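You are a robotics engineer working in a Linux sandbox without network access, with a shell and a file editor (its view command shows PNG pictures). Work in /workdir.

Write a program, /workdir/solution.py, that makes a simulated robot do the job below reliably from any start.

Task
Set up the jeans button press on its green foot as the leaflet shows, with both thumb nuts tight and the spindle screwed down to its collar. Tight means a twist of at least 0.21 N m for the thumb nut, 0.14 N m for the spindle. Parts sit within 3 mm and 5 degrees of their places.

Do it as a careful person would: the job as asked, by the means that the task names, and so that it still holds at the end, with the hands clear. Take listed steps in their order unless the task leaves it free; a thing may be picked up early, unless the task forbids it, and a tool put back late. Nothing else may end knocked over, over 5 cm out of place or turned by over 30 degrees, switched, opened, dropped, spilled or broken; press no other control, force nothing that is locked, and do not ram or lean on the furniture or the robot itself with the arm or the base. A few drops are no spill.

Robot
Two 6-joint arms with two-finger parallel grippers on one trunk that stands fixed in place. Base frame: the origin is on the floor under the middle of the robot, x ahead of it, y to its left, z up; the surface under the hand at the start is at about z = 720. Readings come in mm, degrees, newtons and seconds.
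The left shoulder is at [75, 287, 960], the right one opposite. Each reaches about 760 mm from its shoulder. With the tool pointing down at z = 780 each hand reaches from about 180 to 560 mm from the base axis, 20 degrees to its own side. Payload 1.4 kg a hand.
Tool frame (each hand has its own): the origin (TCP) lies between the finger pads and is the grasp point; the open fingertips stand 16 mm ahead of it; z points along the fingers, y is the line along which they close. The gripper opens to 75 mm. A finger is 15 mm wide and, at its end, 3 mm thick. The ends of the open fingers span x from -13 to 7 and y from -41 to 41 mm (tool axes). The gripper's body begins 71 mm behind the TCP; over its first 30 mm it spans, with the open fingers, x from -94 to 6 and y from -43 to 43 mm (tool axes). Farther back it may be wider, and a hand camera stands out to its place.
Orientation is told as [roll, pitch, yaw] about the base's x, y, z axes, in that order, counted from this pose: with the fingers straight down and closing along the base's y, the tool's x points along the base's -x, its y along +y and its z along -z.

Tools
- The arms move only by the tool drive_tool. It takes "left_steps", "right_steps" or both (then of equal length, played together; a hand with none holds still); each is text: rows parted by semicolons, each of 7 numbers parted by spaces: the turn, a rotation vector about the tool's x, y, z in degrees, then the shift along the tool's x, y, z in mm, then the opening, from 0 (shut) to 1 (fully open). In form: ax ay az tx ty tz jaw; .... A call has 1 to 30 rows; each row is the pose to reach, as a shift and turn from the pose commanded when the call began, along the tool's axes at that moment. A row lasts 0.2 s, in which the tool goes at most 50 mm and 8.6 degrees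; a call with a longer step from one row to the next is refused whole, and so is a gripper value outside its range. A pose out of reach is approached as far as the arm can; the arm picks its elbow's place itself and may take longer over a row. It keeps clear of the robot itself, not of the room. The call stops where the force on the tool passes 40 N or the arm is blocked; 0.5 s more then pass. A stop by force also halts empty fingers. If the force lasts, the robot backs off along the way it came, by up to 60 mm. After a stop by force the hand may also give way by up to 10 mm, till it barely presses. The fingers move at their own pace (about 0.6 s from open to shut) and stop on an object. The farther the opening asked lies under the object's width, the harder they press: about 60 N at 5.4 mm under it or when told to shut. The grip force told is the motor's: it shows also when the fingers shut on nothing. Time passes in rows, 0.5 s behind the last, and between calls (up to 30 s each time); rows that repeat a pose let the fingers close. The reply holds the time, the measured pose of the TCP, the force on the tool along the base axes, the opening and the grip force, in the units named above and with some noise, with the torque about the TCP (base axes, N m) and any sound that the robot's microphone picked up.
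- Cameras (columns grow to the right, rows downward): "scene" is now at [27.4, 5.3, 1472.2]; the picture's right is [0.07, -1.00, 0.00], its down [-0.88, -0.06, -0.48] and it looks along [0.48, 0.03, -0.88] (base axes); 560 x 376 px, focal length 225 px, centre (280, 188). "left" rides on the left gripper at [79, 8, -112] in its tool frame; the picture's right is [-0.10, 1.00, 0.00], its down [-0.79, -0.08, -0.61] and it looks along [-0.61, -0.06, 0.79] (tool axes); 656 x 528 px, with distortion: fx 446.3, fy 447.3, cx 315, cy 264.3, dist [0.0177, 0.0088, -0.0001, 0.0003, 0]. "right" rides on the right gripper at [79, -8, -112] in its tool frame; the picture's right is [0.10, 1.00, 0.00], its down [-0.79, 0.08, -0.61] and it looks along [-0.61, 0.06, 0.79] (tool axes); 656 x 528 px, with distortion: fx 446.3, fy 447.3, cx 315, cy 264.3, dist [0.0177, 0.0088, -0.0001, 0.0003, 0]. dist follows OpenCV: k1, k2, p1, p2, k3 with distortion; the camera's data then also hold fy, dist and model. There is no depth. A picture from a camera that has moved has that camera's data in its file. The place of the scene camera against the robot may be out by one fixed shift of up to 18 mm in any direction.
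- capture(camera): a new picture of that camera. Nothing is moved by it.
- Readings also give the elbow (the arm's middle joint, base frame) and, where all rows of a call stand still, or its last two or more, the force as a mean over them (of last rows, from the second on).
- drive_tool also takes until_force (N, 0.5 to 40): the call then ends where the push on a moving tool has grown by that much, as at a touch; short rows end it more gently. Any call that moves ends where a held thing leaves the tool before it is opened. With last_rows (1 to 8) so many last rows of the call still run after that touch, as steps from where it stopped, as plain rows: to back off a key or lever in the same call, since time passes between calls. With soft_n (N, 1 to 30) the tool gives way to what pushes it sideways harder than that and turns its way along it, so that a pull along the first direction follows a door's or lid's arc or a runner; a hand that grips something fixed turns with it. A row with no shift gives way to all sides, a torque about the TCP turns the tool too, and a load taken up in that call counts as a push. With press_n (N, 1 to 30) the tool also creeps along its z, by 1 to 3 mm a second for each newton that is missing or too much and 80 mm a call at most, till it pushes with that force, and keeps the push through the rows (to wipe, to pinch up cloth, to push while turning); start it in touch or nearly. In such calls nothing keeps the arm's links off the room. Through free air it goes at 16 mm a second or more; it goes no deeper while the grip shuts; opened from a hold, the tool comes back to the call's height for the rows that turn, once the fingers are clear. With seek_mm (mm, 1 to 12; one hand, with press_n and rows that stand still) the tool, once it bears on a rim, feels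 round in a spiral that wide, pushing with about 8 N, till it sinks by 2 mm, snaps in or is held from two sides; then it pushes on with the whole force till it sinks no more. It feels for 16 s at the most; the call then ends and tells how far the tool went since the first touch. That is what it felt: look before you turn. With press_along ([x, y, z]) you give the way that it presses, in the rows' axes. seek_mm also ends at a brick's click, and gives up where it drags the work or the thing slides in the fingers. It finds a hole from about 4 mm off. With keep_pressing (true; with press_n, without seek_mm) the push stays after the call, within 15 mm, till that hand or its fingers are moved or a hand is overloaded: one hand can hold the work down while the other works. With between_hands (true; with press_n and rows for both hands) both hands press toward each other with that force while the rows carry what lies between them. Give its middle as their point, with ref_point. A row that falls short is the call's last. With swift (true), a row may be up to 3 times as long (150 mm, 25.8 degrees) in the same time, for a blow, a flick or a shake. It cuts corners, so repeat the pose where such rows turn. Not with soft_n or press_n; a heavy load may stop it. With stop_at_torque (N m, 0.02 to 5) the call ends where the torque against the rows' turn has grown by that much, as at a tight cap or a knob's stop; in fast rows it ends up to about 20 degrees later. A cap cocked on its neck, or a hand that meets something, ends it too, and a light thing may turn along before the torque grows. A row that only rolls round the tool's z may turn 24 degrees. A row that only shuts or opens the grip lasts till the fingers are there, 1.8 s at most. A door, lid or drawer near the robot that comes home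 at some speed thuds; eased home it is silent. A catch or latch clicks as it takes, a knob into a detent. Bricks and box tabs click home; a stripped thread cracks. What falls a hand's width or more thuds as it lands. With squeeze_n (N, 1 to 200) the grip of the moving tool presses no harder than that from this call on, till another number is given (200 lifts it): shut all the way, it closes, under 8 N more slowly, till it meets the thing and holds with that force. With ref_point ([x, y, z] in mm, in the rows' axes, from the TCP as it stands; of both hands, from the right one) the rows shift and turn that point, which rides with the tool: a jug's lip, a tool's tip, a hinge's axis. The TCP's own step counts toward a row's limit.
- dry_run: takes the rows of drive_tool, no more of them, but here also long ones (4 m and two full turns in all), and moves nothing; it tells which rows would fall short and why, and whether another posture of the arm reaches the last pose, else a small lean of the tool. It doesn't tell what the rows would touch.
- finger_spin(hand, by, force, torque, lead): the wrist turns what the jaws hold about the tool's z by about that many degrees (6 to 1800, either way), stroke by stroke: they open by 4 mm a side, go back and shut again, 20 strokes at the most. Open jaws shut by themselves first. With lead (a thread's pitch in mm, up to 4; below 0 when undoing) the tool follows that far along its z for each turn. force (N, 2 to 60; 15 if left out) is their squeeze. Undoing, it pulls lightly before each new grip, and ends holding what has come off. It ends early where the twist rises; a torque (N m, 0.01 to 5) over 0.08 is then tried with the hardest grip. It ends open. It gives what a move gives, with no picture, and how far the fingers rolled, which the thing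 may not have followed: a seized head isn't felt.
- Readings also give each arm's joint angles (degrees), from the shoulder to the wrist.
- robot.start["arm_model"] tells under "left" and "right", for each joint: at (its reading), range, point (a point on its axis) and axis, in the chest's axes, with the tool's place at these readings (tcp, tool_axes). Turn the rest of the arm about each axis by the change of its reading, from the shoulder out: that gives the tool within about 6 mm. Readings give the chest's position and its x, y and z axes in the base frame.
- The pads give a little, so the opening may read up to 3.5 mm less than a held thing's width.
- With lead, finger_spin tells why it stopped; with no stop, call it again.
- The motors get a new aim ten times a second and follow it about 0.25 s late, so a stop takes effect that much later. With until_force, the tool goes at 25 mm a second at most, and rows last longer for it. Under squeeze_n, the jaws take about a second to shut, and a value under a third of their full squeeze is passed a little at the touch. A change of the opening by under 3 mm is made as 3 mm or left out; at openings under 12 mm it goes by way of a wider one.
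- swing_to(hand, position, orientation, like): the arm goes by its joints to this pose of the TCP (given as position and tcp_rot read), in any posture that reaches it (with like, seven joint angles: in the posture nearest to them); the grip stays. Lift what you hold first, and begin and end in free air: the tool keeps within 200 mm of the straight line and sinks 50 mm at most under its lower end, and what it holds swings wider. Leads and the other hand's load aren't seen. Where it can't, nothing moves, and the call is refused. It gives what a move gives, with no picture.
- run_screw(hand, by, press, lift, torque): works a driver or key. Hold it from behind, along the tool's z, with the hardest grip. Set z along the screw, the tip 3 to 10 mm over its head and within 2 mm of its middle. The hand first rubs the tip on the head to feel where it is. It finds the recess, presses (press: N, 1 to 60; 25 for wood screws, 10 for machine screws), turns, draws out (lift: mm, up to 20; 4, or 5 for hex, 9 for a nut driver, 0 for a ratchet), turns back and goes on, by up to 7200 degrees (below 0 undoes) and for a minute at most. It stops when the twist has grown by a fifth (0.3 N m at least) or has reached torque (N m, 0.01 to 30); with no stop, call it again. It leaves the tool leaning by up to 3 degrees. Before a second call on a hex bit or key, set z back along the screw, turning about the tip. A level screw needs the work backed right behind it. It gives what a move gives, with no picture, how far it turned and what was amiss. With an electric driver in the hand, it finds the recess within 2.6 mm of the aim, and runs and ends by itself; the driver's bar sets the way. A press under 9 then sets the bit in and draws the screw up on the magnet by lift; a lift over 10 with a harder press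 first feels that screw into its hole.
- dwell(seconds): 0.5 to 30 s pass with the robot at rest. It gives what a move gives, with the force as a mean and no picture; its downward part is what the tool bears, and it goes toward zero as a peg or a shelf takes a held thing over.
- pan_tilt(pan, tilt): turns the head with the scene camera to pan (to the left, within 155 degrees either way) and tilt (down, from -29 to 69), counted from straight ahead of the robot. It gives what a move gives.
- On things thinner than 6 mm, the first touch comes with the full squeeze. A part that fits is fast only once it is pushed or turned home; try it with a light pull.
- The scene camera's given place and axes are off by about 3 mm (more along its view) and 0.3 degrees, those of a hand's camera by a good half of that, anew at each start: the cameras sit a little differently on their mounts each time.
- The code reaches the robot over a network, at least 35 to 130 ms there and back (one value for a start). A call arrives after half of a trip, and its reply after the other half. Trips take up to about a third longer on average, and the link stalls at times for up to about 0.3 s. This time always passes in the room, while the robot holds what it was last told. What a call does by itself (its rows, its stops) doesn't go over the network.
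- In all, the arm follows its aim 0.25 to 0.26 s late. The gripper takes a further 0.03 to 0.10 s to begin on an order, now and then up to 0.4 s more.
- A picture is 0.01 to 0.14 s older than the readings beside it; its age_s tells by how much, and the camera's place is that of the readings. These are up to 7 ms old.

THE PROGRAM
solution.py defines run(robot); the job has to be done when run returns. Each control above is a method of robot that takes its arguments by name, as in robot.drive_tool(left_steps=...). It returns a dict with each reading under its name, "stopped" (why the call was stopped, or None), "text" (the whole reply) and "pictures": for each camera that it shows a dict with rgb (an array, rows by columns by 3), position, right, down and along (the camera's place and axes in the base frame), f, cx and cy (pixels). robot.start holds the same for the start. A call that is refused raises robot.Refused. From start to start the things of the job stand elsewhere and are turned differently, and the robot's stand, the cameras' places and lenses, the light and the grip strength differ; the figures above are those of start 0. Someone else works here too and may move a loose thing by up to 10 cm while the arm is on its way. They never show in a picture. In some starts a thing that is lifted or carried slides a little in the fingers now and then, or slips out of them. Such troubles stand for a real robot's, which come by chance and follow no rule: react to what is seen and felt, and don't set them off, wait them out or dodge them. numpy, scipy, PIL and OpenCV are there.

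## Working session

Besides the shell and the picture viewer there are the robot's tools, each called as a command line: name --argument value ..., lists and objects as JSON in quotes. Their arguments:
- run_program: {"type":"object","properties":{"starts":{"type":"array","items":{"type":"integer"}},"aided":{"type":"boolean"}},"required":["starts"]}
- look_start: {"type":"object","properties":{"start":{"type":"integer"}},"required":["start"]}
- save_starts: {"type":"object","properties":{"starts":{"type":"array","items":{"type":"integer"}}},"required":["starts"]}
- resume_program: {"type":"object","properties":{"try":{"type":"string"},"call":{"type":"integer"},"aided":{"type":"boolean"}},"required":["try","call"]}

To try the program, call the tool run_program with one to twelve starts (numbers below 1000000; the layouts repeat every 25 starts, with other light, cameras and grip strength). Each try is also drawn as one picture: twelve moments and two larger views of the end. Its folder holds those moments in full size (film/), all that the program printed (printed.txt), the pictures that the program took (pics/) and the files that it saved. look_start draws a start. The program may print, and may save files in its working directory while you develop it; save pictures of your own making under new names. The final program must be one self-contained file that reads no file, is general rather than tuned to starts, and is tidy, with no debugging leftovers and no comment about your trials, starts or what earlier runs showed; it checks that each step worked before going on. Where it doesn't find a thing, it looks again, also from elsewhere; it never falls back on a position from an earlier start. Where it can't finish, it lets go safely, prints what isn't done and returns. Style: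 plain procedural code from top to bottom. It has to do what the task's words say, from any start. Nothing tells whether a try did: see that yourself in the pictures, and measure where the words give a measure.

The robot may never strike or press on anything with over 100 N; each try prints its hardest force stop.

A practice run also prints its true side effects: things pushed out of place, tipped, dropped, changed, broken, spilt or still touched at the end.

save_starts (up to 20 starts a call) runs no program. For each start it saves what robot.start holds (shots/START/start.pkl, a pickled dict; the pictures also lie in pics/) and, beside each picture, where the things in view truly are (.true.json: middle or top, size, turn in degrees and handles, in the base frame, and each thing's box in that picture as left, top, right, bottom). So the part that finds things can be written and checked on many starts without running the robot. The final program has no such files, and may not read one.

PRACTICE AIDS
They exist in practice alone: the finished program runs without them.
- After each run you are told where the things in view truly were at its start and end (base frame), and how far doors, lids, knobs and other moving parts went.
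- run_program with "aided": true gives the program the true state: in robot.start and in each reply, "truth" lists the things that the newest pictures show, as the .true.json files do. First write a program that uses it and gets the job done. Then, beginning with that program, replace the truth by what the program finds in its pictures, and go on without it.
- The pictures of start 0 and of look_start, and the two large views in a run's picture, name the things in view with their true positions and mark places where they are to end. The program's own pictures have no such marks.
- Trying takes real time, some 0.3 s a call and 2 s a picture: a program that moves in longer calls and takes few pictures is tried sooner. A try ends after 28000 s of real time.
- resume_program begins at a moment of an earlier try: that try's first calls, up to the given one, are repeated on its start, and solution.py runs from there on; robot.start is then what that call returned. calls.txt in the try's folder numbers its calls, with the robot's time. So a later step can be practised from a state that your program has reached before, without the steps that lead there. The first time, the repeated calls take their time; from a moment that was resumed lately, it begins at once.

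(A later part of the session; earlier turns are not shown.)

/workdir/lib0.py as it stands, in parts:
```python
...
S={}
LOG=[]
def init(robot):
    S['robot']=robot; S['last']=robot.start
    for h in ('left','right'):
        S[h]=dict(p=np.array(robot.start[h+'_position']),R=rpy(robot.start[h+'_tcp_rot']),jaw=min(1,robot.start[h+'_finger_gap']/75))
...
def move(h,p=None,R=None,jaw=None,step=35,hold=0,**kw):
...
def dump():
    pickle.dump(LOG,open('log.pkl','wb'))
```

View /workdir/v/a.png

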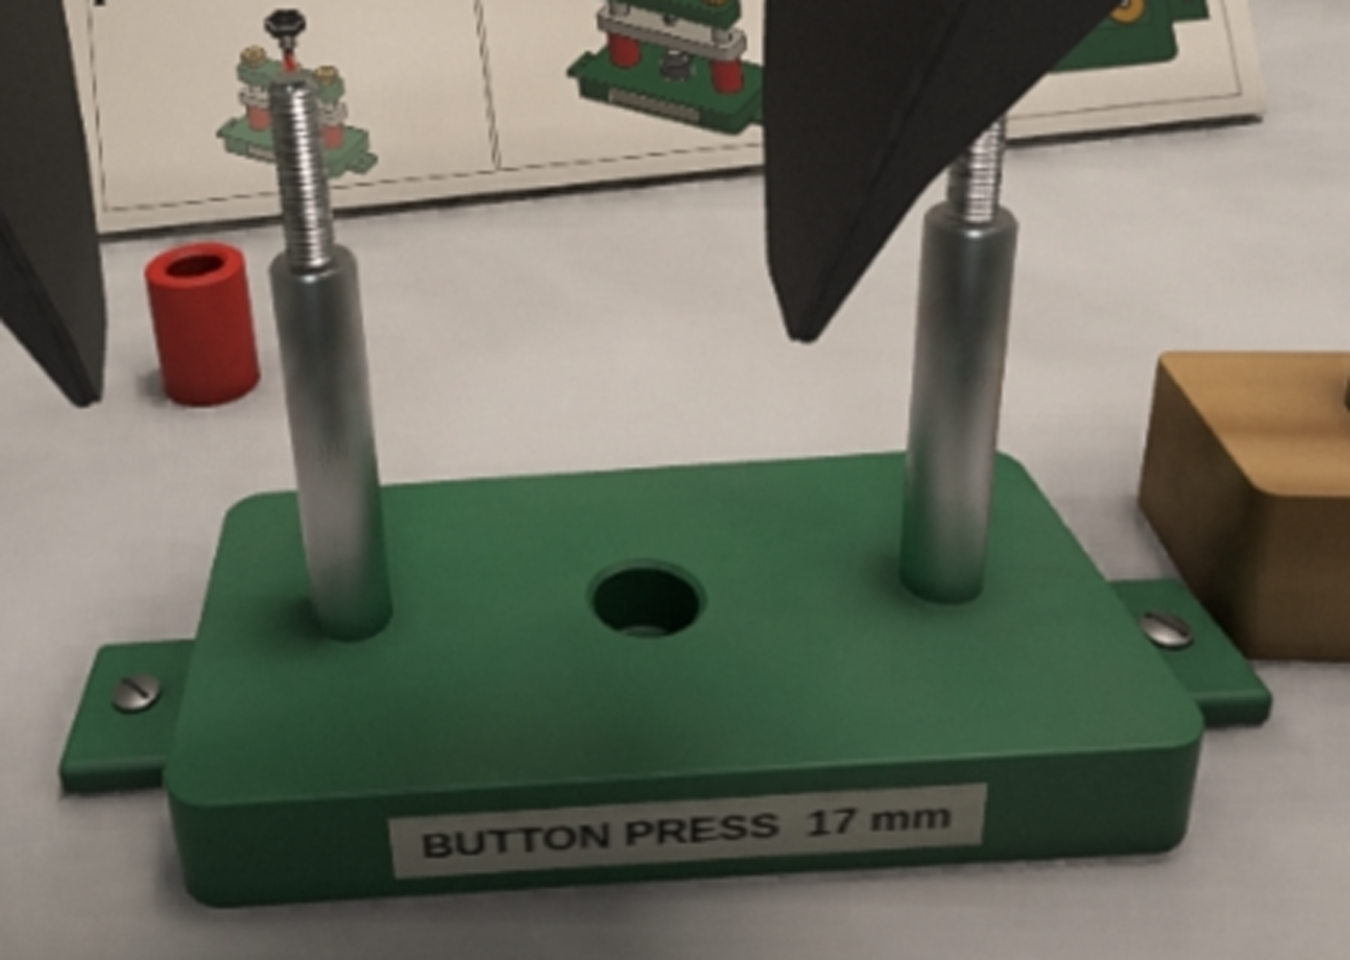

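```bash
cd /workdir; cat > kin.py <<'EOF'
import numpy as np, pickle, cv2
from scipy.spatial.transform import Rotation as Rot
R0=np.diag([-1.,1.,-1.])
SIDE={'left':1,'right':-1}
def rpy(a): return Rot.from_euler('xyz',a,degrees=True).as_matrix()@R0
def torpy(R): return Rot.from_matrix(R@R0.T).as_euler('xyz',degrees=True)
def rx(a):
    c,s=np.cos(np.radians(a)),np.sin(np.radians(a)); return np.array([[1,0,0],[0,c,-s],[0,s,c]])
def ry(a):
    c,s=np.cos(np.radians(a)),np.sin(np.radians(a)); return np.array([[c,0,s],[0,1,0],[-s,0,c]])
def rz(a):
    c,s=np.cos(np.radians(a)),np.sin(np.radians(a)); return np.array([[c,-s,0],[s,c,0],[0,0,1]])
def rv(v): return Rot.from_rotvec(v,degrees=True).as_matrix()
def tov(R): return Rot.from_matrix(R).as_rotvec(degrees=True)
WRIST=np.array([44.,0,166.3])
def fk(h,q):
    B=np.array([60,300*SIDE[h],960.]); R1=rz(q[0]); S=B+R1@[20,0,0]
    E=S+R1@ry(q[1])@[0,0,264]; K=E+R1@ry(q[1]+q[2]-90)@[245,0,60]
    R4=R1@ry(q[1]+q[2]+q[3]-180); W=K+R4@[0,0,-74]; R5=R4@rx(q[4]); R=R5@rz(q[5])@R0
    return W+R@WRIST,R,np.array([R1[:,2],R1[:,1],R1[:,1],R1[:,1],R4[:,0],R5[:,2]]),np.array([B,S,E,K,W,W])
def ik(h,p,R):
    W=p-R@WRIST-[60,300*SIDE[h],960.]; q0=np.degrees(np.arctan2(W[1],W[0]))
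    M=rz(-q0)@R@R0
    psi=np.degrees(np.arctan2(M[0,2],M[2,2])); q4=np.degrees(np.arcsin(-M[1,2])); q5=np.degrees(np.arctan2(M[1,0],M[1,1]))
    K=rz(-q0)@W+ry(psi)@[0,0,74]-[20,0,0]; d=np.hypot(K[0],K[2]); L=np.hypot(245,60)
    c=(d*d-264**2-L*L)/(2*264*L)
    if abs(c)>1: return None
    b=np.arccos(c); q1=np.degrees(np.arctan2(K[0],K[2])-np.arctan2(L*np.sin(b),264+L*np.cos(b)))
    q2=np.degrees(b+np.arctan2(60,245))
    return np.array([q0,q1,q2,psi+180-q1-q2,q4,q5])
def jq(r,h):
    a=r[h+'_joint angles']; s=SIDE[h]
    return np.array([-s*a[0],a[1],a[3],a[4],s*(a[5]-90),s*a[6]])
def jac(h,q):
    p,R,A,P=fk(h,q); return np.vstack([np.cross(A,p-P).T,A.T])
def ori(yaw,tilt): return rz(yaw)@ry(-tilt)@R0
def okq(q): return q is not None and 28<q[2]<168 and abs(q[3])<78 and abs(q[4])<78 and abs(q[5])<108
EOF
cat > e4.py <<'EOF'
FOOT={0:(418,45,0),3:(512,55,0),4:(465,153,0),5:(479,-55,-45),7:(410,53,0),9:(515,55,0)}
def mv(h,p,R,jaw=None):
    move(h,p,R,jaw); return S['last']
def run(robot):
    init(robot)
    tr={t['name']:t for t in robot.start['truth']}
    key={437:0,541:3,447:4,542:7,452:9}[int(tr['cup die']['centre'][0])]
    if tr['cup die']['centre'][1]<-200: key=5
    fx,fy,fa=FOOT[key]
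    rng=np.random.default_rng(key)
    move('right',[270,-420,1010],R0)
    move('left',[270,420,1010],R0)
    for h in ('left','right'):
        s=SIDE[h]; n=0
        cam=np.array([79,8*s,-112.]); al=np.array([-0.61,-0.06*s,0.79]); dn=np.array([-0.79,-0.08*s,-0.61])
        head=np.degrees(np.arctan2(fy-300*s,fx-60))
        move(h,[340,100*s,930],ori(0,20))
        cands=[]
        for k in range(3000):
            R=ori(head+rng.uniform(-85,85),rng.uniform(0,38))@rx(rng.uniform(-8,8))
            d=al-rng.uniform(0.15,0.35)*dn; d/=np.linalg.norm(d)
            p=np.array([fx,fy,745])-R@(cam+d*rng.uniform(220,350))
            q=ik(h,p,R)
            if not okq(q) or p[2]<868 or np.hypot(*(p+R@cam)[:2])<240: continue
            cands.append((q[5]+rng.uniform(-25,25),p,R))
            if len(cands)==28: break
        cands.sort(key=lambda c:c[0])
        for _,p,R in cands:
            r=mv(h,p,R); c=robot.capture(camera=h)
            r.pop('truth'); r['cmd']=(p,R); r['pictures']=c['pictures']; LOG.append(('foot',h,r))
        move(h,[340,200*s,950],ori(0,20))
        move(h,[300,400*s,860],R0)
        for j in (1,0.67,0.4,0.15,1):
            r=mv(h,None,None,j); c=robot.capture(camera=h); r['pictures']=c['pictures']; LOG.append(('jaw',h,r))
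        move(h,[270,420*s,1010],R0)
    dump()
EOF
cat kin.py lib0.py e4.py | sed 's/^    print(.cmd.*$/    pass/' > solution.py
python3 -c "
from kin import *
np.set_printoptions(precision=2,suppress=True)
for s in range(4):
  st=pickle.load(open(f'shots/{s}/start.pkl','rb'))
  for h in SIDE:
    q=jq(st,h); p,R,_,_=fk(h,q); print(p-st[h+'_position'],torpy(R)-st[h+'_tcp_rot'],ik(h,np.array(st[h+'_position']),rpy(st[h+'_tcp_rot']))-q)
"
```

```text
[ 0.33 -0.04 -0.09] [ 0.02 -0.02  0.11] [-0.03 -0.04  0.04  0.01 -0.03 -0.08]
[-0.04  0.29 -0.28] [0.02 0.01 0.1 ] [-0.05 -0.02 -0.04  0.07 -0.02 -0.05]
[ 0.07 -0.25 -0.08] [-0.06 -0.1  -0.1 ] [ 0.03  0.07 -0.09  0.12  0.04  0.06]
[ 0.07 -0.04 -0.27] [-0.02 -0.05 -0.  ] [-0.01  0.03 -0.09  0.08  0.05  0.01]
[-0.21  0.37  0.13] [ 0.09 -0.02  0.1 ] [-0.01  0.07 -0.05 -0.04 -0.09 -0.1 ]
[ 0.14  0.08 -0.23] [ 0.04 -0.    0.  ] [ 0.02 -0.01 -0.04  0.07 -0.04 -0.02]
[ 0.19 -0.25 -0.06] [ 0.04 -0.05  0.  ] [ 0.06 -0.04  0.04  0.03 -0.06 -0.06]
[0.02 0.11 0.06] [0.11 0.   0.01] [ 0.03  0.05 -0.05  0.07 -0.08 -0.03]
```

run_program --starts '[0,3,5,7]' --aided true

```text
start 0: the program ran to its end; ended at 115 s after 142 calls; force stops 0; side effects: none; picture: runs/007_start0/film.png
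truly, at the start (base frame, mm): cup die middle [437.0, -98.0, 756.0], turned -97.0 degrees; punch plate middle [431.0, 342.0, 743.0], turned -79.0 degrees; bridge middle [257.0, 10.0, 733.0], turned 108.0 degrees; spring sleeve middle [541.0, 149.0, 738.0], turned 28.0 degrees; spring sleeve middle [396.0, 216.0, 738.0], turned -64.0 degrees; thumb nut middle [375.0, -266.0, 728.0], turned -21.0 degrees; thumb nut middle [299.0, -253.0, 728.0], turned 111.0 degrees; spindle middle [426.0, -183.0, 765.0], turned -97.0 degrees; die block middle [431.0, -143.0, 738.0], turned -97.0 degrees; scrap tray middle [417.0, -425.0, 737.0], turned -90.0 degrees; plate rest middle [431.0, 342.0, 731.0], turned -79.0 degrees
truly, at the end (base frame, mm): cup die middle [437.0, -98.0, 756.0], turned -97.0 degrees; punch plate middle [431.0, 342.0, 743.0], turned -79.0 degrees; bridge middle [257.0, 10.0, 733.0], turned 108.0 degrees; spring sleeve middle [541.0, 149.0, 738.0], turned 28.0 degrees; spring sleeve middle [396.0, 216.0, 738.0], turned -64.0 degrees; thumb nut middle [375.0, -266.0, 728.0], turned -21.0 degrees; thumb nut middle [299.0, -253.0, 728.0], turned 111.0 degrees; spindle middle [426.0, -183.0, 765.0], turned -97.0 degrees; clamp nut middle [407.0, -650.0, 869.0], turned -90.0 degrees; scrap tray middle [417.0, -425.0, 737.0], turned -90.0 degrees; grader lid middle [407.0, -650.0, 844.0], turned -90.0 degrees; plate rest middle [431.0, 342.0, 731.0], turned -79.0 degrees; red sieve middle [407.0, -650.0, 822.0], turned -90.0 degrees; cracked sieve middle [407.0, -650.0, 801.0], turned -90.0 degrees; blue sieve middle [407.0, -650.0, 780.0], turned -90.0 degrees; green sieve middle [407.0, -650.0, 759.0], turned -90.0 degrees

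start 3: the program ran to its end; ended at 108 s after 142 calls; force stops 0; side effects: none; picture: runs/007_start3/film.png
truly, at the start (base frame, mm): cup die middle [541.0, -169.0, 756.0], turned -78.0 degrees; punch plate middle [575.0, 249.0, 743.0], turned -82.0 degrees; bridge middle [446.0, 279.0, 733.0], turned -40.0 degrees; spring sleeve middle [432.0, 173.0, 738.0], turned -99.0 degrees; thumb nut middle [626.0, 65.0, 728.0], turned 127.0 degrees; thumb nut middle [450.0, 87.0, 728.0], turned -9.0 degrees; spindle middle [559.0, -253.0, 765.0], turned -78.0 degrees; plate rest middle [575.0, 249.0, 731.0], turned -82.0 degrees; die block middle [550.0, -213.0, 738.0], turned -78.0 degrees
truly, at the end (base frame, mm): cup die middle [541.0, -169.0, 756.0], turned -78.0 degrees; punch plate middle [575.0, 249.0, 743.0], turned -82.0 degrees; bridge middle [446.0, 279.0, 733.0], turned -40.0 degrees; spring sleeve middle [683.0, 282.0, 738.0], turned 0.0 degrees; spring sleeve middle [432.0, 173.0, 738.0], turned -99.0 degrees; thumb nut middle [626.0, 65.0, 728.0], turned 127.0 degrees; thumb nut middle [450.0, 87.0, 728.0], turned -9.0 degrees; spindle middle [559.0, -253.0, 765.0], turned -78.0 degrees; clamp nut middle [507.0, -650.0, 869.0], turned -90.0 degrees; scrap tray middle [517.0, -425.0, 737.0], turned -90.0 degrees; grader lid middle [507.0, -650.0, 844.0], turned -90.0 degrees; red sieve middle [507.0, -650.0, 822.0], turned -90.0 degrees; cracked sieve middle [507.0, -650.0, 801.0], turned -90.0 degrees; blue sieve middle [507.0, -650.0, 780.0], turned -90.0 degrees; green sieve middle [507.0, -650.0, 759.0], turned -90.0 degrees; grader base middle [507.0, -650.0, 795.0], turned -90.0 degrees

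start 5: the program ran to its end; ended at 109 s after 142 calls; force stops 0; side effects: none; picture: runs/007_start5/film.png
truly, at the start (base frame, mm): cup die middle [541.0, -212.0, 756.0], turned -140.0 degrees; punch plate middle [659.0, 85.0, 743.0], turned -136.0 degrees; bridge middle [624.0, -86.0, 733.0], turned 100.0 degrees; spring sleeve middle [281.0, -52.0, 738.0], turned -177.0 degrees; spring sleeve middle [521.0, 145.0, 738.0], turned 57.0 degrees; thumb nut middle [440.0, 38.0, 728.0], turned 11.0 degrees; thumb nut middle [346.0, 5.0, 728.0], turned 6.0 degrees; spindle middle [476.0, -266.0, 765.0], turned -140.0 degrees; die block middle [507.0, -241.0, 738.0], turned -140.0 degrees; scrap tray middle [136.0, -383.0, 737.0], turned -135.0 degrees; leaflet middle [705.0, -314.0, 853.0], turned -136.0 degrees
truly, at the end (base frame, mm): cup die middle [541.0, -212.0, 756.0], turned -140.0 degrees; punch plate middle [659.0, 85.0, 743.0], turned -136.0 degrees; bridge middle [624.0, -86.0, 733.0], turned 100.0 degrees; spring sleeve middle [281.0, -52.0, 738.0], turned -177.0 degrees; spring sleeve middle [521.0, 145.0, 738.0], turned 57.0 degrees; thumb nut middle [440.0, 38.0, 728.0], turned 11.0 degrees; thumb nut middle [346.0, 5.0, 728.0], turned 6.0 degrees; spindle middle [476.0, -266.0, 765.0], turned -140.0 degrees; scrap tray middle [136.0, -383.0, 737.0], turned -135.0 degrees; clamp nut middle [-30.0, -535.0, 869.0], turned -135.0 degrees; grader lid middle [-30.0, -535.0, 844.0], turned -135.0 degrees; red sieve middle [-30.0, -535.0, 822.0], turned -135.0 degrees; cracked sieve middle [-30.0, -535.0, 801.0], turned -135.0 degrees; blue sieve middle [-30.0, -535.0, 780.0], turned -135.0 degrees; die block middle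 [507.0, -241.0, 738.0], turned -140.0 degrees; green sieve middle [-30.0, -535.0, 759.0], turned -135.0 degrees

start 7: the program ran to its end; ended at 107 s after 142 calls; force stops 0; side effects: none; picture: runs/007_start7/film.png
truly, at the start (base frame, mm): cup die middle [542.0, -54.0, 756.0], turned -111.0 degrees; punch plate middle [448.0, 249.0, 743.0], turned -70.0 degrees; bridge middle [296.0, 318.0, 733.0], turned 114.0 degrees; spring sleeve middle [491.0, 357.0, 738.0], turned -73.0 degrees; spring sleeve middle [527.0, 167.0, 738.0], turned -37.0 degrees; thumb nut middle [412.0, -292.0, 728.0], turned -154.0 degrees; thumb nut middle [517.0, 57.0, 728.0], turned -39.0 degrees; spindle middle [511.0, -133.0, 765.0], turned -111.0 degrees; plate rest middle [448.0, 249.0, 731.0], turned -70.0 degrees; die block middle [525.0, -96.0, 738.0], turned -111.0 degrees
truly, at the end (base frame, mm): cup die middle [542.0, -54.0, 756.0], turned -111.0 degrees; punch plate middle [448.0, 249.0, 743.0], turned -70.0 degrees; bridge middle [296.0, 318.0, 733.0], turned 114.0 degrees; spring sleeve middle [491.0, 357.0, 738.0], turned -73.0 degrees; spring sleeve middle [527.0, 167.0, 738.0], turned -37.0 degrees; thumb nut middle [412.0, -292.0, 728.0], turned -154.0 degrees; thumb nut middle [517.0, 57.0, 728.0], turned -39.0 degrees; spindle middle [511.0, -133.0, 765.0], turned -111.0 degrees; clamp nut middle [407.0, -650.0, 869.0], turned -90.0 degrees; scrap tray middle [417.0, -425.0, 737.0], turned -90.0 degrees; grader lid middle [407.0, -650.0, 844.0], turned -90.0 degrees; red sieve middle [407.0, -650.0, 822.0], turned -90.0 degrees; cracked sieve middle [407.0, -650.0, 801.0], turned -90.0 degrees; blue sieve middle [407.0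, -650.0, 780.0], turned -90.0 degrees; green sieve middle [407.0, -650.0, 759.0], turned -90.0 degrees; plate rest middle [448.0, 249.0, 731.0], turned -70.0 degrees
```

```bash
cd /workdir
python3 -c "
from kin import *
rows=[]
for s in (0,3,5,7):
  L=pickle.load(open(f'runs/007_start{s}/log.pkl','rb'))
  for h in SIDE:
    ims=[r['pictures'][c]['rgb'][::-1,::-1,::-1] for t,c,r in L if c==h and t=='foot'][2::7]+[r['pictures'][c]['rgb'][::-1,::-1,::-1] for t,c,r in L if c==h and t=='jaw'][1:3]
    rows.append(np.hstack([cv2.resize(i,None,fx=.42,fy=.42,interpolation=cv2.INTER_AREA) for i in ims]))
cv2.imwrite('v/a.png',np.vstack([rows[i] for i in (0,2,3,4,5,7)]))
"
```

```text
(no output)
```

View /workdir/v/a.png

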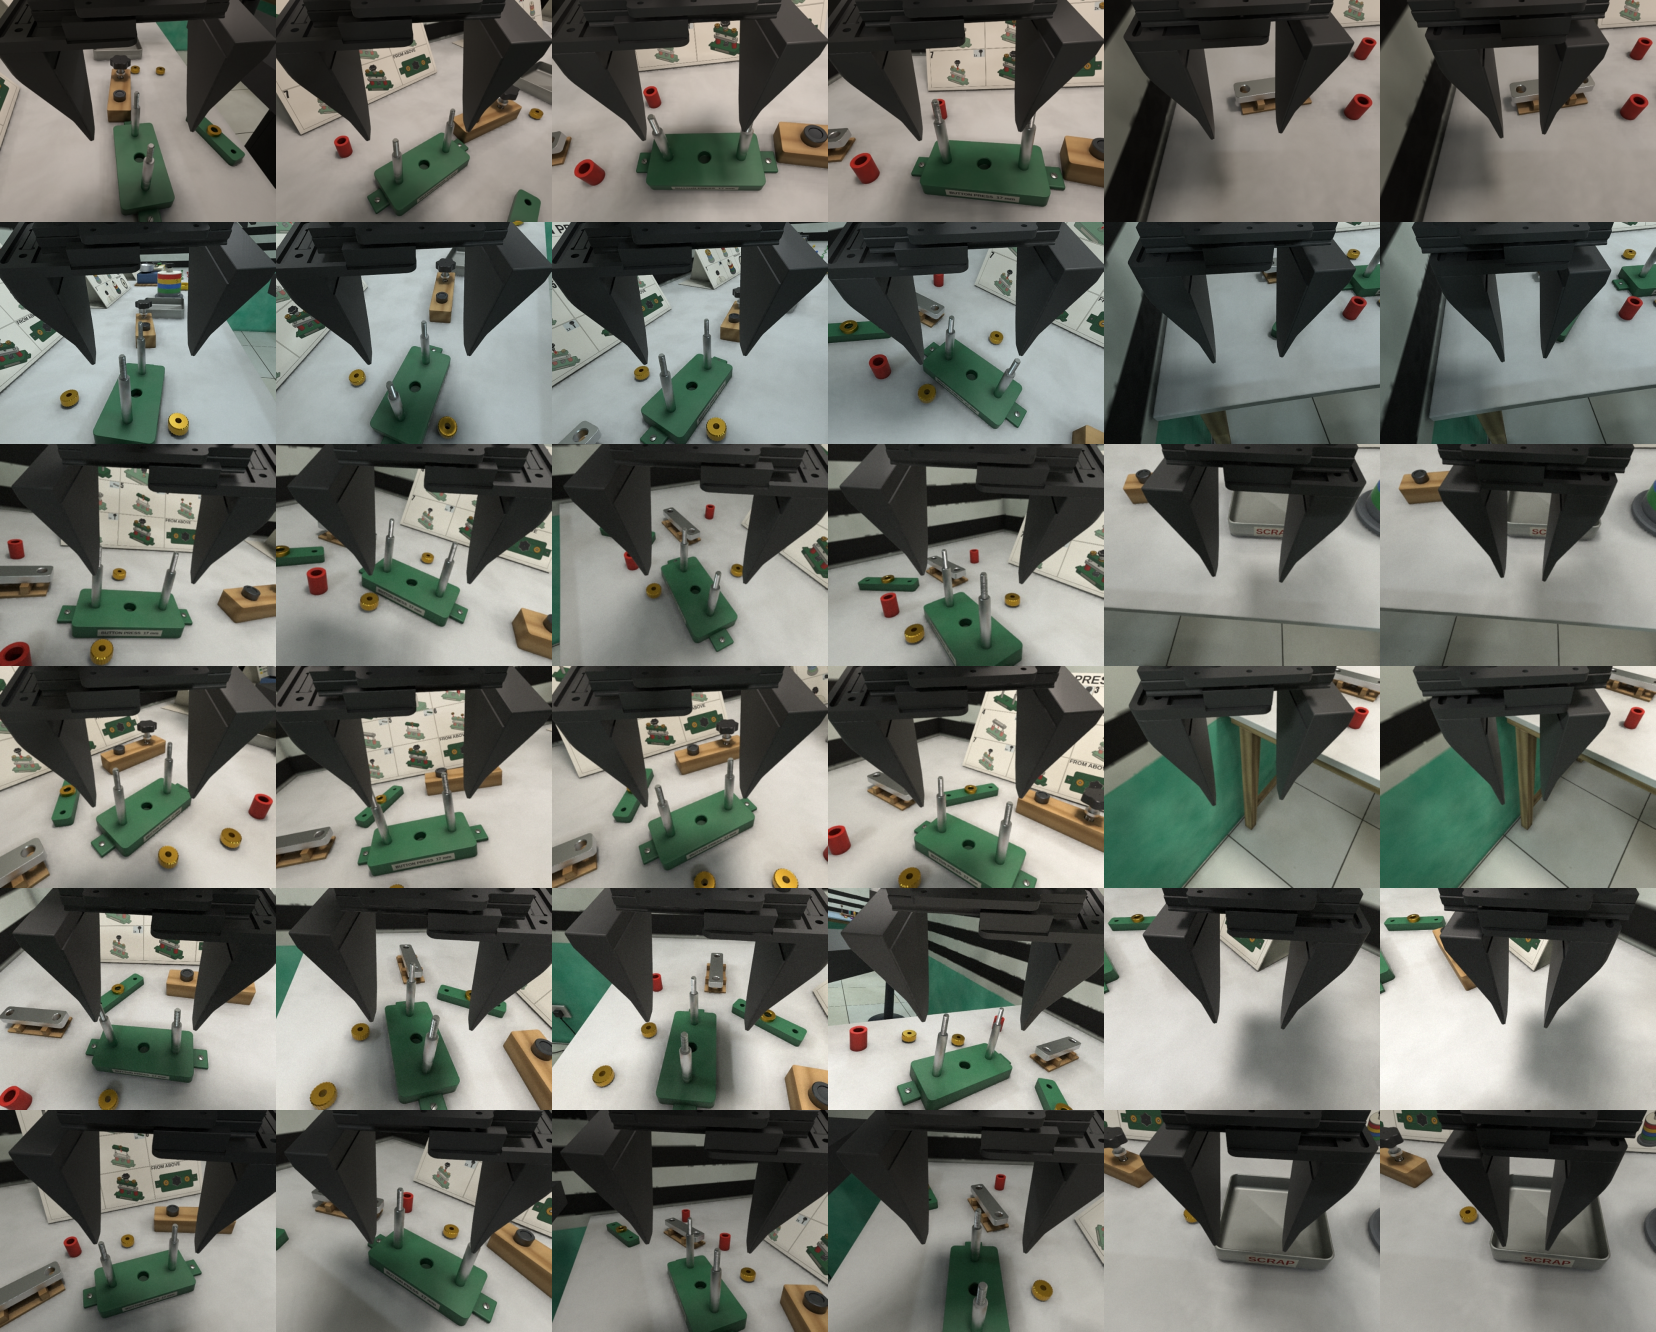

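```bash
cd /workdir; cat > t1.py <<'EOF'
from kin import *
np.set_printoptions(precision=1,suppress=True,linewidth=200)
from scipy.ndimage import map_coordinates
for s,h in ((5,'right'),(7,'right'),(3,'right')):
  L=[r for t,c,r in pickle.load(open(f'runs/007_start{s}/log.pkl','rb')) if c==h and t=='jaw']
  res={}
  for r in L:
    P=r['pictures'][h]; R=rpy(r[h+'_tcp_rot']); c=R.T@(P['position']-r[h+'_position']); Rc=R.T@np.array([P['right'],P['down'],P['along']]).T
    g=P['rgb'].astype(float).mean(2)
    for phi in (-31.5,-32,-32.5,-33,-34,-36,-38,-40,-43,-46,-50,-54,-58):
        sl=np.linspace(-.75,.75,3000); d=np.stack([np.full_like(sl,np.sin(np.radians(phi))),sl,np.full_like(sl,np.cos(np.radians(phi)))],1)@Rc
        uv=cv2.projectPoints(d,np.zeros(3),np.zeros(3),np.array([[P['f'],0,P['cx']],[0,P['fy'],P['cy']],[0,0,1]]),P['dist'])[0][:,0]
        v=map_coordinates(g,uv[:,::-1].T,order=1,mode='nearest')<115
        e=sl[1:][v[1:]!=v[:-1]]
        res.setdefault(phi,[]).append((r[h+'_finger_gap'],e))
  print(s,h,c,[r[h+'_finger_gap'] for r in L],P['f'],P['cx'],P['cy']); 
  if s!=5: continue
  print(Rc.round(3).tolist())
  for phi,v in res.items():
    v=[x for x in v if len(x[1])==4]
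    if len(set(round(x[0]) for x in v))<2: print(phi,len(v)); continue
    gp=np.array([x[0] for x in v]); E=np.array([x[1] for x in v]); out=[]
    for k,sg in enumerate((-1,-1,1,1)):
        a,b=np.polyfit(sg*gp/2,E[:,k],1); rho=1/a
        out.append([c[0]+rho*np.sin(np.radians(phi)),sg*(c[1]+b*rho),c[2]+rho*np.cos(np.radians(phi))])
    print(phi,len(v),*np.array(out))
EOF
python3 t1.py
```

```text
5 right [  79.1   -7.5 -113.9] [75.1, 50.0, 30.0, 11.1, 75.1] 446.3 315.0 264.3
[[0.098, -0.788, -0.608], [0.995, 0.078, 0.06], [0.001, -0.611, 0.791]]
-31.5 3 [6.5 6.5 4.6] [-0.6  1.6 16.1] [ 0.2 -1.5 14.8] [6.9 3.  3.9]
-32 3 [6.7 6.8 1.9] [-2.   1.7 15.9] [-1.4 -1.4 15. ] [6.9 3.4 1.6]
-32.5 4 [ 7.2  7.1 -1.1] [-4.2  1.7 16.8] [-3.1 -1.4 15.1] [ 7.1  3.7 -0.9]
-33 4 [ 7.1  7.4 -3.1] [-5.3  1.7 16. ] [-4.4 -1.4 14.6] [ 7.2  4.  -3.3]
-34 5 [ 6.9  8.2 -6.9] [-7.3  1.8 14.2] [-6.4 -1.4 12.8] [ 7.3  4.8 -7.4]
-36 5 [  7.2   9.9 -14.9] [-10.7   1.8   9.7] [-9.9 -1.4  8.6] [  7.5   6.5 -15.3]
-38 5 [  6.9  12.8 -21.5] [-14.2   1.8   5.6] [-13.5  -1.4   4.6] [  7.5   9.4 -22.2]
-40 3 [  5.8  16.  -26.5] [-17.2   1.6   0.9] [-17.5  -1.2   1.2] [  6.6  12.7 -27.5]
-43 3 [  6.3  19.3 -35.8] [-22.5   1.9  -5. ] [-246.9   68.7  235.6] [  6.6  16.3 -36.1]
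-46 0
-50 0
-54 0
-58 0
7 right [  79.    -7.9 -113.4] [75.0, 50.1, 30.0, 11.1, 75.0] 446.3 315.0 264.3
3 right [  78.6   -8.2 -113.4] [74.9, 50.2, 30.0, 10.9, 74.9] 446.3 315.0 264.3
```

```bash
cd /workdir; cat > vis.py <<'EOF'
from kin import *
from scipy.ndimage import map_coordinates
def pose(R,p):
    T=np.eye(4); T[:3,:3]=R; T[:3,3]=p; return T
def inv(T): return pose(T[:3,:3].T,-T[:3,:3].T@T[:3,3])
def apply(T,X): return np.asarray(X,float)@T[:3,:3].T+T[:3,3]
def twist(x): return pose(rv(x[3:]),x[:3])
def untwist(T): return np.r_[T[:3,3],tov(T[:3,:3])]
def cam_pose(P):
    U,_,V=np.linalg.svd(np.array([P['right'],P['down'],P['along']]).T); return pose(U@V,P['position'])
def project(V,X):
    x=X[:,:2]/np.maximum(X[:,2:],5); r2=(x*x).sum(1,keepdims=True); k=V['dist']; r2=np.minimum(r2,2)
    xy=x[:,:1]*x[:,1:]
    d=x*(1+r2*(k[0]+r2*(k[1]+r2*k[4])))+2*xy*[k[2],k[3]]+(r2+2*x*x)*[k[3],k[2]]
    return d*V['f']+V['c']
def rays(V,uv):
    K=np.array([[V['f'][0],0,V['c'][0]],[0,V['f'][1],V['c'][1]],[0,0,1]])
    x=cv2.undistortPoints(np.asarray(uv,float).reshape(-1,1,2),K,V['dist'])[:,0]
    return np.c_[x,np.ones(len(x))]
FINGER_FRONT=np.array([(7,0,-70),(7,0,8),(2,0,15.5),(2,3,15.5),(7,4.7,4),(7,8,-15),(7,11,-22),(7,18,-36),(7,36,-70)],float)
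FINGER_PAD=np.array([(7,0,-70),(7,0,8),(2,0,15.5),(-4,0,16),(-7,0,13.5),(-22.5,0,-5),(-76,0,-70)],float)
BODY=np.array([(-94,-300,-66),(-94,300,-66),(20,300,-75),(20,-300,-75)],float)
def fill(mask,uv,value=1):
    cv2.fillPoly(mask,[np.round(np.clip(uv,-5000,5000)*16).astype(np.int32)],value,shift=4)
def hand_mask(V,mount,gap):
    m=np.zeros(V['rgb'].shape[:2],np.uint8); M=inv(mount)
    for s in (-1,1):
        for F in (FINGER_FRONT,FINGER_PAD):
            fill(m,project(V,apply(M,(F+[0,gap/2,0])*[1,s,1])))
    v=project(V,apply(M,[(-94,-60,-66),(-94,60,-66)])); k=(v[1,1]-v[0,1])/(v[1,0]-v[0,0]); w=m.shape[1]
    fill(m,np.array([(0,v[0,1]-k*v[0,0]),(w,v[0,1]+k*(w-v[0,0])),(w,2000),(0,2000)]))
    return m
def view(P):
    rgb=cv2.GaussianBlur(P['rgb'].astype(np.float32),(0,0),0.7)
    px=rgb[::4,::4].reshape(-1,3); top=px.max(1); sat=1-px.min(1)/(top+1)
    ok=(sat<0.3)&(top>70)&(top<250)
    white=np.median(px[ok],0) if ok.sum()>200 else np.full(3,170.)
    rgb=rgb*(170/white).astype(np.float32)
    r,g,b=cv2.split(cv2.GaussianBlur(rgb,(0,0),0.6)); s=np.maximum(np.maximum(r,g),b)+10
    ramp=lambda x,a,c: np.clip((x-a)/(c-a),0,1)
    warm=ramp((r-b)/s,0.18,0.35)*ramp(g/(r+1),0.42,0.55)
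    yellow=ramp((g-b)/(g+8),0.48,0.66)
    tint=dict(green=ramp((g-np.maximum(r,0.85*b))/s,0.07,0.25),red=ramp((r-1.6*np.maximum(g,b))/s,0.1,0.35),
        brass=warm*yellow,wood=warm*(1-yellow),warm=warm,black=ramp(s,110,70)*ramp(np.abs(r-g)+np.abs(g-b),30,15),dark=ramp(s,200,20))
    tint['steel']=1-np.clip(tint['green']+tint['red']+warm,0,1)
    return dict(rgb=rgb,tint=tint,f=np.array([P['f'],P.get('fy',P['f'])]),c=np.array([P['cx'],P['cy']]),dist=np.array(P.get('dist',np.zeros(5)),float),
        hidden=np.zeros(rgb.shape[:2],np.uint8))
def prism(x,y,hx,hy,r,z0,z1,tint,kind='solid',weight=1.,n=None):
    """An upright prism with a rounded rectangle as its outline."""
    nx,ny,nc=n or (int(round((hx-r)/1.5)),int(round((hy-r)/1.5)),int(np.clip(round(r*1.2),3,14)))
    P=[];N=[]
    for k in range(4):
        a,b,m=((hx-r,hy-r,ny),(hy-r,hx-r,nx))[k%2]
        t=(np.arange(m)+0.5)/max(m,1)*2-1; ang=(np.arange(nc)+0.5)/nc*np.pi/2; u=np.c_[np.cos(ang),np.sin(ang)]
        R=rz(90*k)[:2,:2]
        P.append(np.r_[np.c_[np.full(m,a+r),t*b],[a,b]+r*u]@R.T); N.append(np.r_[np.tile([1.,0],(m,1)),u]@R.T)
    return dict(at=np.array([x,y],float),core=np.array([hx-r,hy-r],float),r=r,z=(z0,z1),tint=tint,kind=kind,weight=weight,rim=np.vstack(P)+[x,y],out=np.vstack(N),n=(nx,ny,nc),nz=max(2,int((z1-z0)/2)))
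def rod(x,r,z0,z1,tint,kind='solid',weight=1.): return prism(x,0,r,r,r,z0,z1,tint,kind,weight)
ANG=np.arange(24)*np.pi/12
PLANES=np.r_[np.c_[np.cos(ANG),np.sin(ANG),0*ANG],[[0,0,1],[0,0,-1]]]
def edges(model,eye):
    X=[];T=[];O=[];info=[];seen=[]
    up=np.array([0,0,1.])
    def add(x,t,o,ok,i,role):
        X.append(x);T.append(np.broadcast_to(t,x.shape));O.append(np.broadcast_to(o,x.shape));seen.append(np.broadcast_to(ok,len(x)));info.append(np.c_[np.full(len(x),i),np.broadcast_to(role,len(x))])
    for i,p in enumerate(model):
        if p['kind']=='cover': continue
        n=len(p['rim']); o=np.c_[p['out'],np.zeros(n)]; t=np.cross(up,o); z0,z1=p['z']
        facing=((eye[:2]-p['rim'])*p['out']).sum(1)>0
        if p['kind']=='hole':
            add(np.c_[p['rim'],np.full(n,z1)],t,-o,True,i,4); continue
        add(np.c_[p['rim'],np.full(n,z1)],t,o,True,i,facing*1)
        add(np.c_[p['rim'],np.full(n,z0)],t,o,facing,i,2)
        C=p['at']+p['core']*[(1,1),(-1,1),(-1,-1),(1,-1)]-eye[:2]; D=np.hypot(*C.T); mid=p['at']-eye[:2]
        outside=np.linalg.norm(np.maximum(np.abs(mid)-p['core'],0))>p['r']+1
        a0=np.arctan2(mid[1],mid[0]); a=(np.arctan2(C[:,1],C[:,0])-a0+np.pi)%(2*np.pi)-np.pi; half=np.arcsin(np.minimum(p['r']/D,1))
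        zs=z0+(z1-z0)*(np.arange(p['nz'])+0.5)/p['nz']
        for s in (-1,1):
            k=np.argmax(s*a+half); b=a0+a[k]+s*(half[k]+np.pi/2); u=np.array([np.cos(b),np.sin(b),0])
            add(np.c_[np.tile(eye[:2]+C[k]+p['r']*u[:2],(len(zs),1)),zs],up,u,outside,i,3)
    X,T,O,info,seen=map(np.concatenate,(X,T,O,info,seen))
    seen=seen.copy(); A=X@PLANES.T; D=(eye-X)@PLANES.T; D[np.abs(D)<1e-9]=1e-9
    for i,p in enumerate(model):
        if p['kind']=='hole': continue
        h=np.r_[PLANES[:24,:2]@p['at']+np.abs(PLANES[:24,:2])@p['core']+p['r'],p['z'][1]-0.2,-p['z'][0]-0.2]
        t=(h-A)/D
        seen&=(np.where(D<0,t,0).max(1).clip(0)>=np.where(D>0,t,1).min(1))|(info[:,0]==i)
    return X,T,O,info,seen
def sample(img,uv): return cv2.remap(img,uv[...,0].astype(np.float32),uv[...,1].astype(np.float32),cv2.INTER_LINEAR,borderMode=cv2.BORDER_REPLICATE)
ROLE_W=np.array([1,0.6,0.7,1,0.8])
def measure(V,model,T,reach,hidden):
    X,Tg,O,info,seen=edges(model,inv(T)[:3,3])
    uv=project(V,apply(T,X)); H,W=hidden.shape
    seen&=(uv[:,0]>4)&(uv[:,0]<W-5)&(uv[:,1]>4)&(uv[:,1]<H-5)
    seen[seen]=hidden[np.round(uv[seen,1]).astype(int),np.round(uv[seen,0]).astype(int)]==0
    if seen.sum()<8: return None
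    X,Tg,O,info,uv=X[seen],Tg[seen],O[seen],info[seen],uv[seen]
    t=project(V,apply(T,X+Tg*0.2))-uv; t/=np.linalg.norm(t,axis=1,keepdims=True)+1e-9
    n=np.c_[-t[:,1],t[:,0]]; n*=np.where(((project(V,apply(T,X+O*0.2))-uv)*n).sum(1)<0,-1,1)[:,None]
    s=np.arange(-2*reach-6,2*reach+7)*0.5; G=uv[:,None]+s[None,:,None]*n[:,None]
    prof=sum(sample(V['rgb'],G+k*t[:,None]) for k in (-1.2,0,1.2))/3
    grad=np.linalg.norm(prof[:,7:-5]-prof[:,5:-7],axis=2)
    level=(prof[:,7:-5]+prof[:,5:-7]).mean(2)/2
    gate=np.ones_like(grad)
    for i,p in enumerate(model):
        k=info[:,0]==i
        if not k.any(): continue
        f=sample(V['tint'][p['tint']],G[k]); drop=f[:,1:-11]-f[:,11:-1]
        if p['kind']=='hole': gate[k]=np.clip(0.15-4*drop,0.1,1) if p['tint']=='dark' else np.clip(0.15+2*drop,0.1,1)
        elif p['tint']=='steel': gate[k]=np.clip(0.6+drop,0.1,1)
        else: gate[k]=np.where(info[k,1:]==1,0.7*np.minimum(f[:,1:-11],f[:,11:-1]),np.clip(1.5*drop+0.25*f[:,1:-11],0,1))
    peak=np.zeros_like(grad,bool); peak[:,1:-1]=(grad[:,1:-1]>=grad[:,:-2])&(grad[:,1:-1]>grad[:,2:])
    c=grad/(level+30); off=s[6:-6]
    score=peak*gate*c/(c+0.12)*np.exp(-0.5*(off/(0.8*reach))**2)*(sample(hidden,G[:,6:-6])==0)
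    j=score.argmax(1).clip(1,len(off)-2); r=np.arange(len(j))
    a,b,d=grad[r,j-1],grad[r,j],grad[r,j+1]
    e=off[j]+0.25*np.clip((a-d)/np.minimum(a-2*b+d,-1e-6),-1,1)
    q=score[r,j]; w=np.where(q>0.08,np.minimum(q/0.5,1),0)*ROLE_W[info[:,1]]*np.array([p['weight'] for p in model])[info[:,0]]
    return dict(X=X,n=n,uv=uv+e[:,None]*n,w=w,info=info,seen=seen,e=e)
def pose_jac(V,T,M):
    Xc=apply(T,M['X']); z=Xc[:,2]; nf=M['n']*V['f']
    g=np.c_[nf/z[:,None],-(nf*Xc[:,:2]).sum(1)/z**2]@T[:3,:3]
    return np.c_[g,np.radians(np.cross(M['X'],g))],((M['uv']-project(V,Xc))*M['n']).sum(1)
def fit(V,model,T0,sigma,reaches=(10,6,4,3,2),start=None,hidden=None):
    hidden=V['hidden'] if hidden is None else hidden
    prior=np.diag(1/np.square(np.array(sigma,float))); T=T0 if start is None else start
    for reach in reaches:
        M=measure(V,model,T,reach,hidden)
        if M is None: return None
        for c in (0.6*reach,0.35*reach,0.25*reach):
            J,e=pose_jac(V,T,M); w=M['w']/(1+(e/max(c,0.5))**2)**2/max(1,0.1*reach**2)
            Hs=J.T@(J*w[:,None])
            T=T@twist(np.linalg.solve(Hs+prior,J.T@(w*e)-prior@untwist(inv(T0)@T)))
    J,e=pose_jac(V,T,M); good=(np.abs(e)<1)&(M['w']>0); M['e']=e
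    return dict(T=T,info=Hs,good=int(good.sum()),share=good.mean(),M=M,rms=np.sqrt(np.mean(e[good]**2)) if good.any() else 9)
def paint(V,model,T,tint=None):
    m=np.zeros(V['hidden'].shape,np.uint8)
    for p in sorted(model,key=lambda p:p['z'][1]):
        if p['kind']=='hole' and tint is None: continue
        zs=p['z'][1:] if p['kind']=='hole' else p['z']
        uv=project(V,apply(T,np.vstack([np.c_[p['rim'],np.full(len(p['rim']),z)] for z in zs])))
        fill(m,cv2.convexHull(uv.astype(np.float32))[:,0],1 if tint is None or (p['tint']==tint and p['kind']!='hole') else 2)
    return m
def turn_to(T,V,shift):
    """Swing an object about the camera's centre so that it moves by shift pixels."""
    a=T[:3,3]/np.linalg.norm(T[:3,3]); b=rays(V,project(V,T[None,:3,3])+shift)[0]; b/=np.linalg.norm(b)
    return pose(rv(np.degrees(np.cross(a,b))),[0,0,0])@T
def coarse(V,model,T,tint,span,yaws=(0,)):
    f=np.where(V['hidden']>0,0,2*V['tint'][tint]-1).astype(np.float32); pad=span+8
    f=cv2.resize(cv2.copyMakeBorder(f,pad,pad,pad,pad,cv2.BORDER_CONSTANT,value=0),None,fx=.5,fy=.5,interpolation=cv2.INTER_AREA); best=(-9,T)
    for yaw in yaws:
        Ty=T@pose(rz(yaw),[0,0,0]); m=paint(V,model,Ty,tint)
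        if (m==1).sum()<20: continue
        band=(cv2.dilate(m,np.ones((13,13),np.uint8))>0)&(m==0)
        k=(m==1)*1.-band*1.; x,y,w,h=cv2.boundingRect((k!=0).astype(np.uint8)); x-=x%2;y-=y%2
        k=cv2.resize(k[y:y+h+h%2,x:x+w+w%2].astype(np.float32),None,fx=.5,fy=.5,interpolation=cv2.INTER_AREA)
        r=cv2.matchTemplate(f[(y+8)//2:(y+8)//2+k.shape[0]+span,(x+8)//2:(x+8)//2+k.shape[1]+span],k,cv2.TM_CCORR)/np.abs(k).sum()
        j=np.unravel_index(r.argmax(),r.shape)
        if r[j]>best[0]: best=(r[j],turn_to(Ty,V,np.array(j[::-1])*2.-span))
    return best
def draw(V,Fs,scale=1,box=None):
    im=np.clip(V['rgb'][:,:,::-1],0,255).astype(np.uint8); im=cv2.resize(im,None,fx=scale,fy=scale,interpolation=cv2.INTER_CUBIC)
    cs,_=cv2.findContours(cv2.resize(V['hidden'],None,fx=scale,fy=scale),cv2.RETR_LIST,cv2.CHAIN_APPROX_NONE); cv2.drawContours(im,cs,-1,(255,128,0),1)
    for F in Fs:
        if F is None: continue
        M=F['M']; uv=(project(V,apply(F['T'],M['X']))+.5)*scale-.5
        for p,e,w in zip(uv,M['e'],M['w']): cv2.circle(im,tuple(int(round(x)) for x in p),1 if scale>1 else 0,(0,255,255) if abs(e)<1 and w>0 else (255,0,255),-1)
    if box is not None: im=im[int(box[1]*scale):int(box[3]*scale),int(box[0]*scale):int(box[2]*scale)]
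    return im[::-1,::-1].copy()
def hand_view(r,h):
    P=r['pictures'][h]; V=view(P); V['cam']=cam_pose(P); V['tool']=pose(rpy(r[h+'_tcp_rot']),r[h+'_position']); V['mount']=inv(V['tool'])@V['cam']
    V['hidden']=cv2.dilate(hand_mask(V,V['mount'],r[h+'_finger_gap']),np.ones((17,17),np.uint8)); return V
EOF
cat > geo.py <<'EOF'
from vis import *
G0=dict(hx=80,hy=40,r=8,h=20,ex=100,ey=15,eh=6,px=52,pr=7,ph=90,sr=4,sh=116,hr=9,scx=90)
def foot(g):
    m=[prism(0,0,g['hx'],g['hy'],g['r'],0,g['h'],'green',n=(44,20,5)),prism(0,0,g['ex'],g['ey'],2,0,g['eh'],'green',n=(60,8,1)),prism(0,0,g['hr'],g['hr'],g['hr'],0,g['h'],'dark','hole',n=(0,0,8))]
    for s in (-1,1):
        m+=[prism(s*g['px'],0,g['pr'],g['pr'],g['pr'],g['h'],g['ph'],'steel',n=(0,0,6)),prism(s*g['px'],0,g['sr'],g['sr'],g['sr'],g['ph'],g['sh'],'steel',n=(0,0,4))]
    for p,n in zip(m,(8,2,2,30,10,30,10)): p['nz']=n
    return m
FOOT={0:(418,45,0),3:(512,55,0),5:(479,-55,-45),7:(410,53,0)}
EOF
cat > t2.py <<'EOF'
from geo import *
import time
np.set_printoptions(precision=1,suppress=True,linewidth=200)
ims=[]
for s in (0,3,7):
  L=[(c,r) for t,c,r in pickle.load(open(f'runs/007_start{s}/log.pkl','rb')) if t=='foot']
  for h,r in (L[12],L[44]):
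    t0=time.time();V=hand_view(r,h); m=foot(G0); x,y,a=FOOT[s]
    T=inv(V['cam'])@pose(rz(a+90),[x,y,720]); sc,T=coarse(V,m,T,'green',80,(-6,0,6))
    F=fit(V,m,T,[30,30,30,8,8,8],(20,14,10,6,4,3,2))
    print(s,h,sc,F['good'],F['share'],F['rms'],untwist(V['cam']@F['T']),time.time()-t0)
    ims.append(draw(V,[F]))
cv2.imwrite('v/a.png',np.vstack([np.hstack(ims[:3]),np.hstack(ims[3:])]))
EOF
python3 t2.py
```

```text
0 left 0.8112471 420 0.7692307692307693 0.3784925650085482 [419.5  29.1 730.8  -3.2  -1.3  85.3] 0.0826120376586914
0 right 0.85977954 395 0.8386411889596603 0.365670719419009 [423.   55.7 726.2  -0.7  -1.5  88.9] 0.0727837085723877
3 left 0.8458981 403 0.7964426877470355 0.33065941307296837 [520.   54.2 715.    1.4   0.8  93.4] 0.08017563819885254
3 right 0.8238268 374 0.6584507042253521 0.4227328605363765 [521.9  74.2 733.9   0.1  -3.9  91.2] 0.07538962364196777
7 left 0.8532671 448 0.7929203539823009 0.3933816361932749 [409.9  59.8 717.9   3.5   1.   92.1] 0.06901741027832031
7 right 0.89717823 343 0.7014314928425358 0.4253809475847923 [416.2  45.9 720.3   1.6   0.6  89.6] 0.07039070129394531
```

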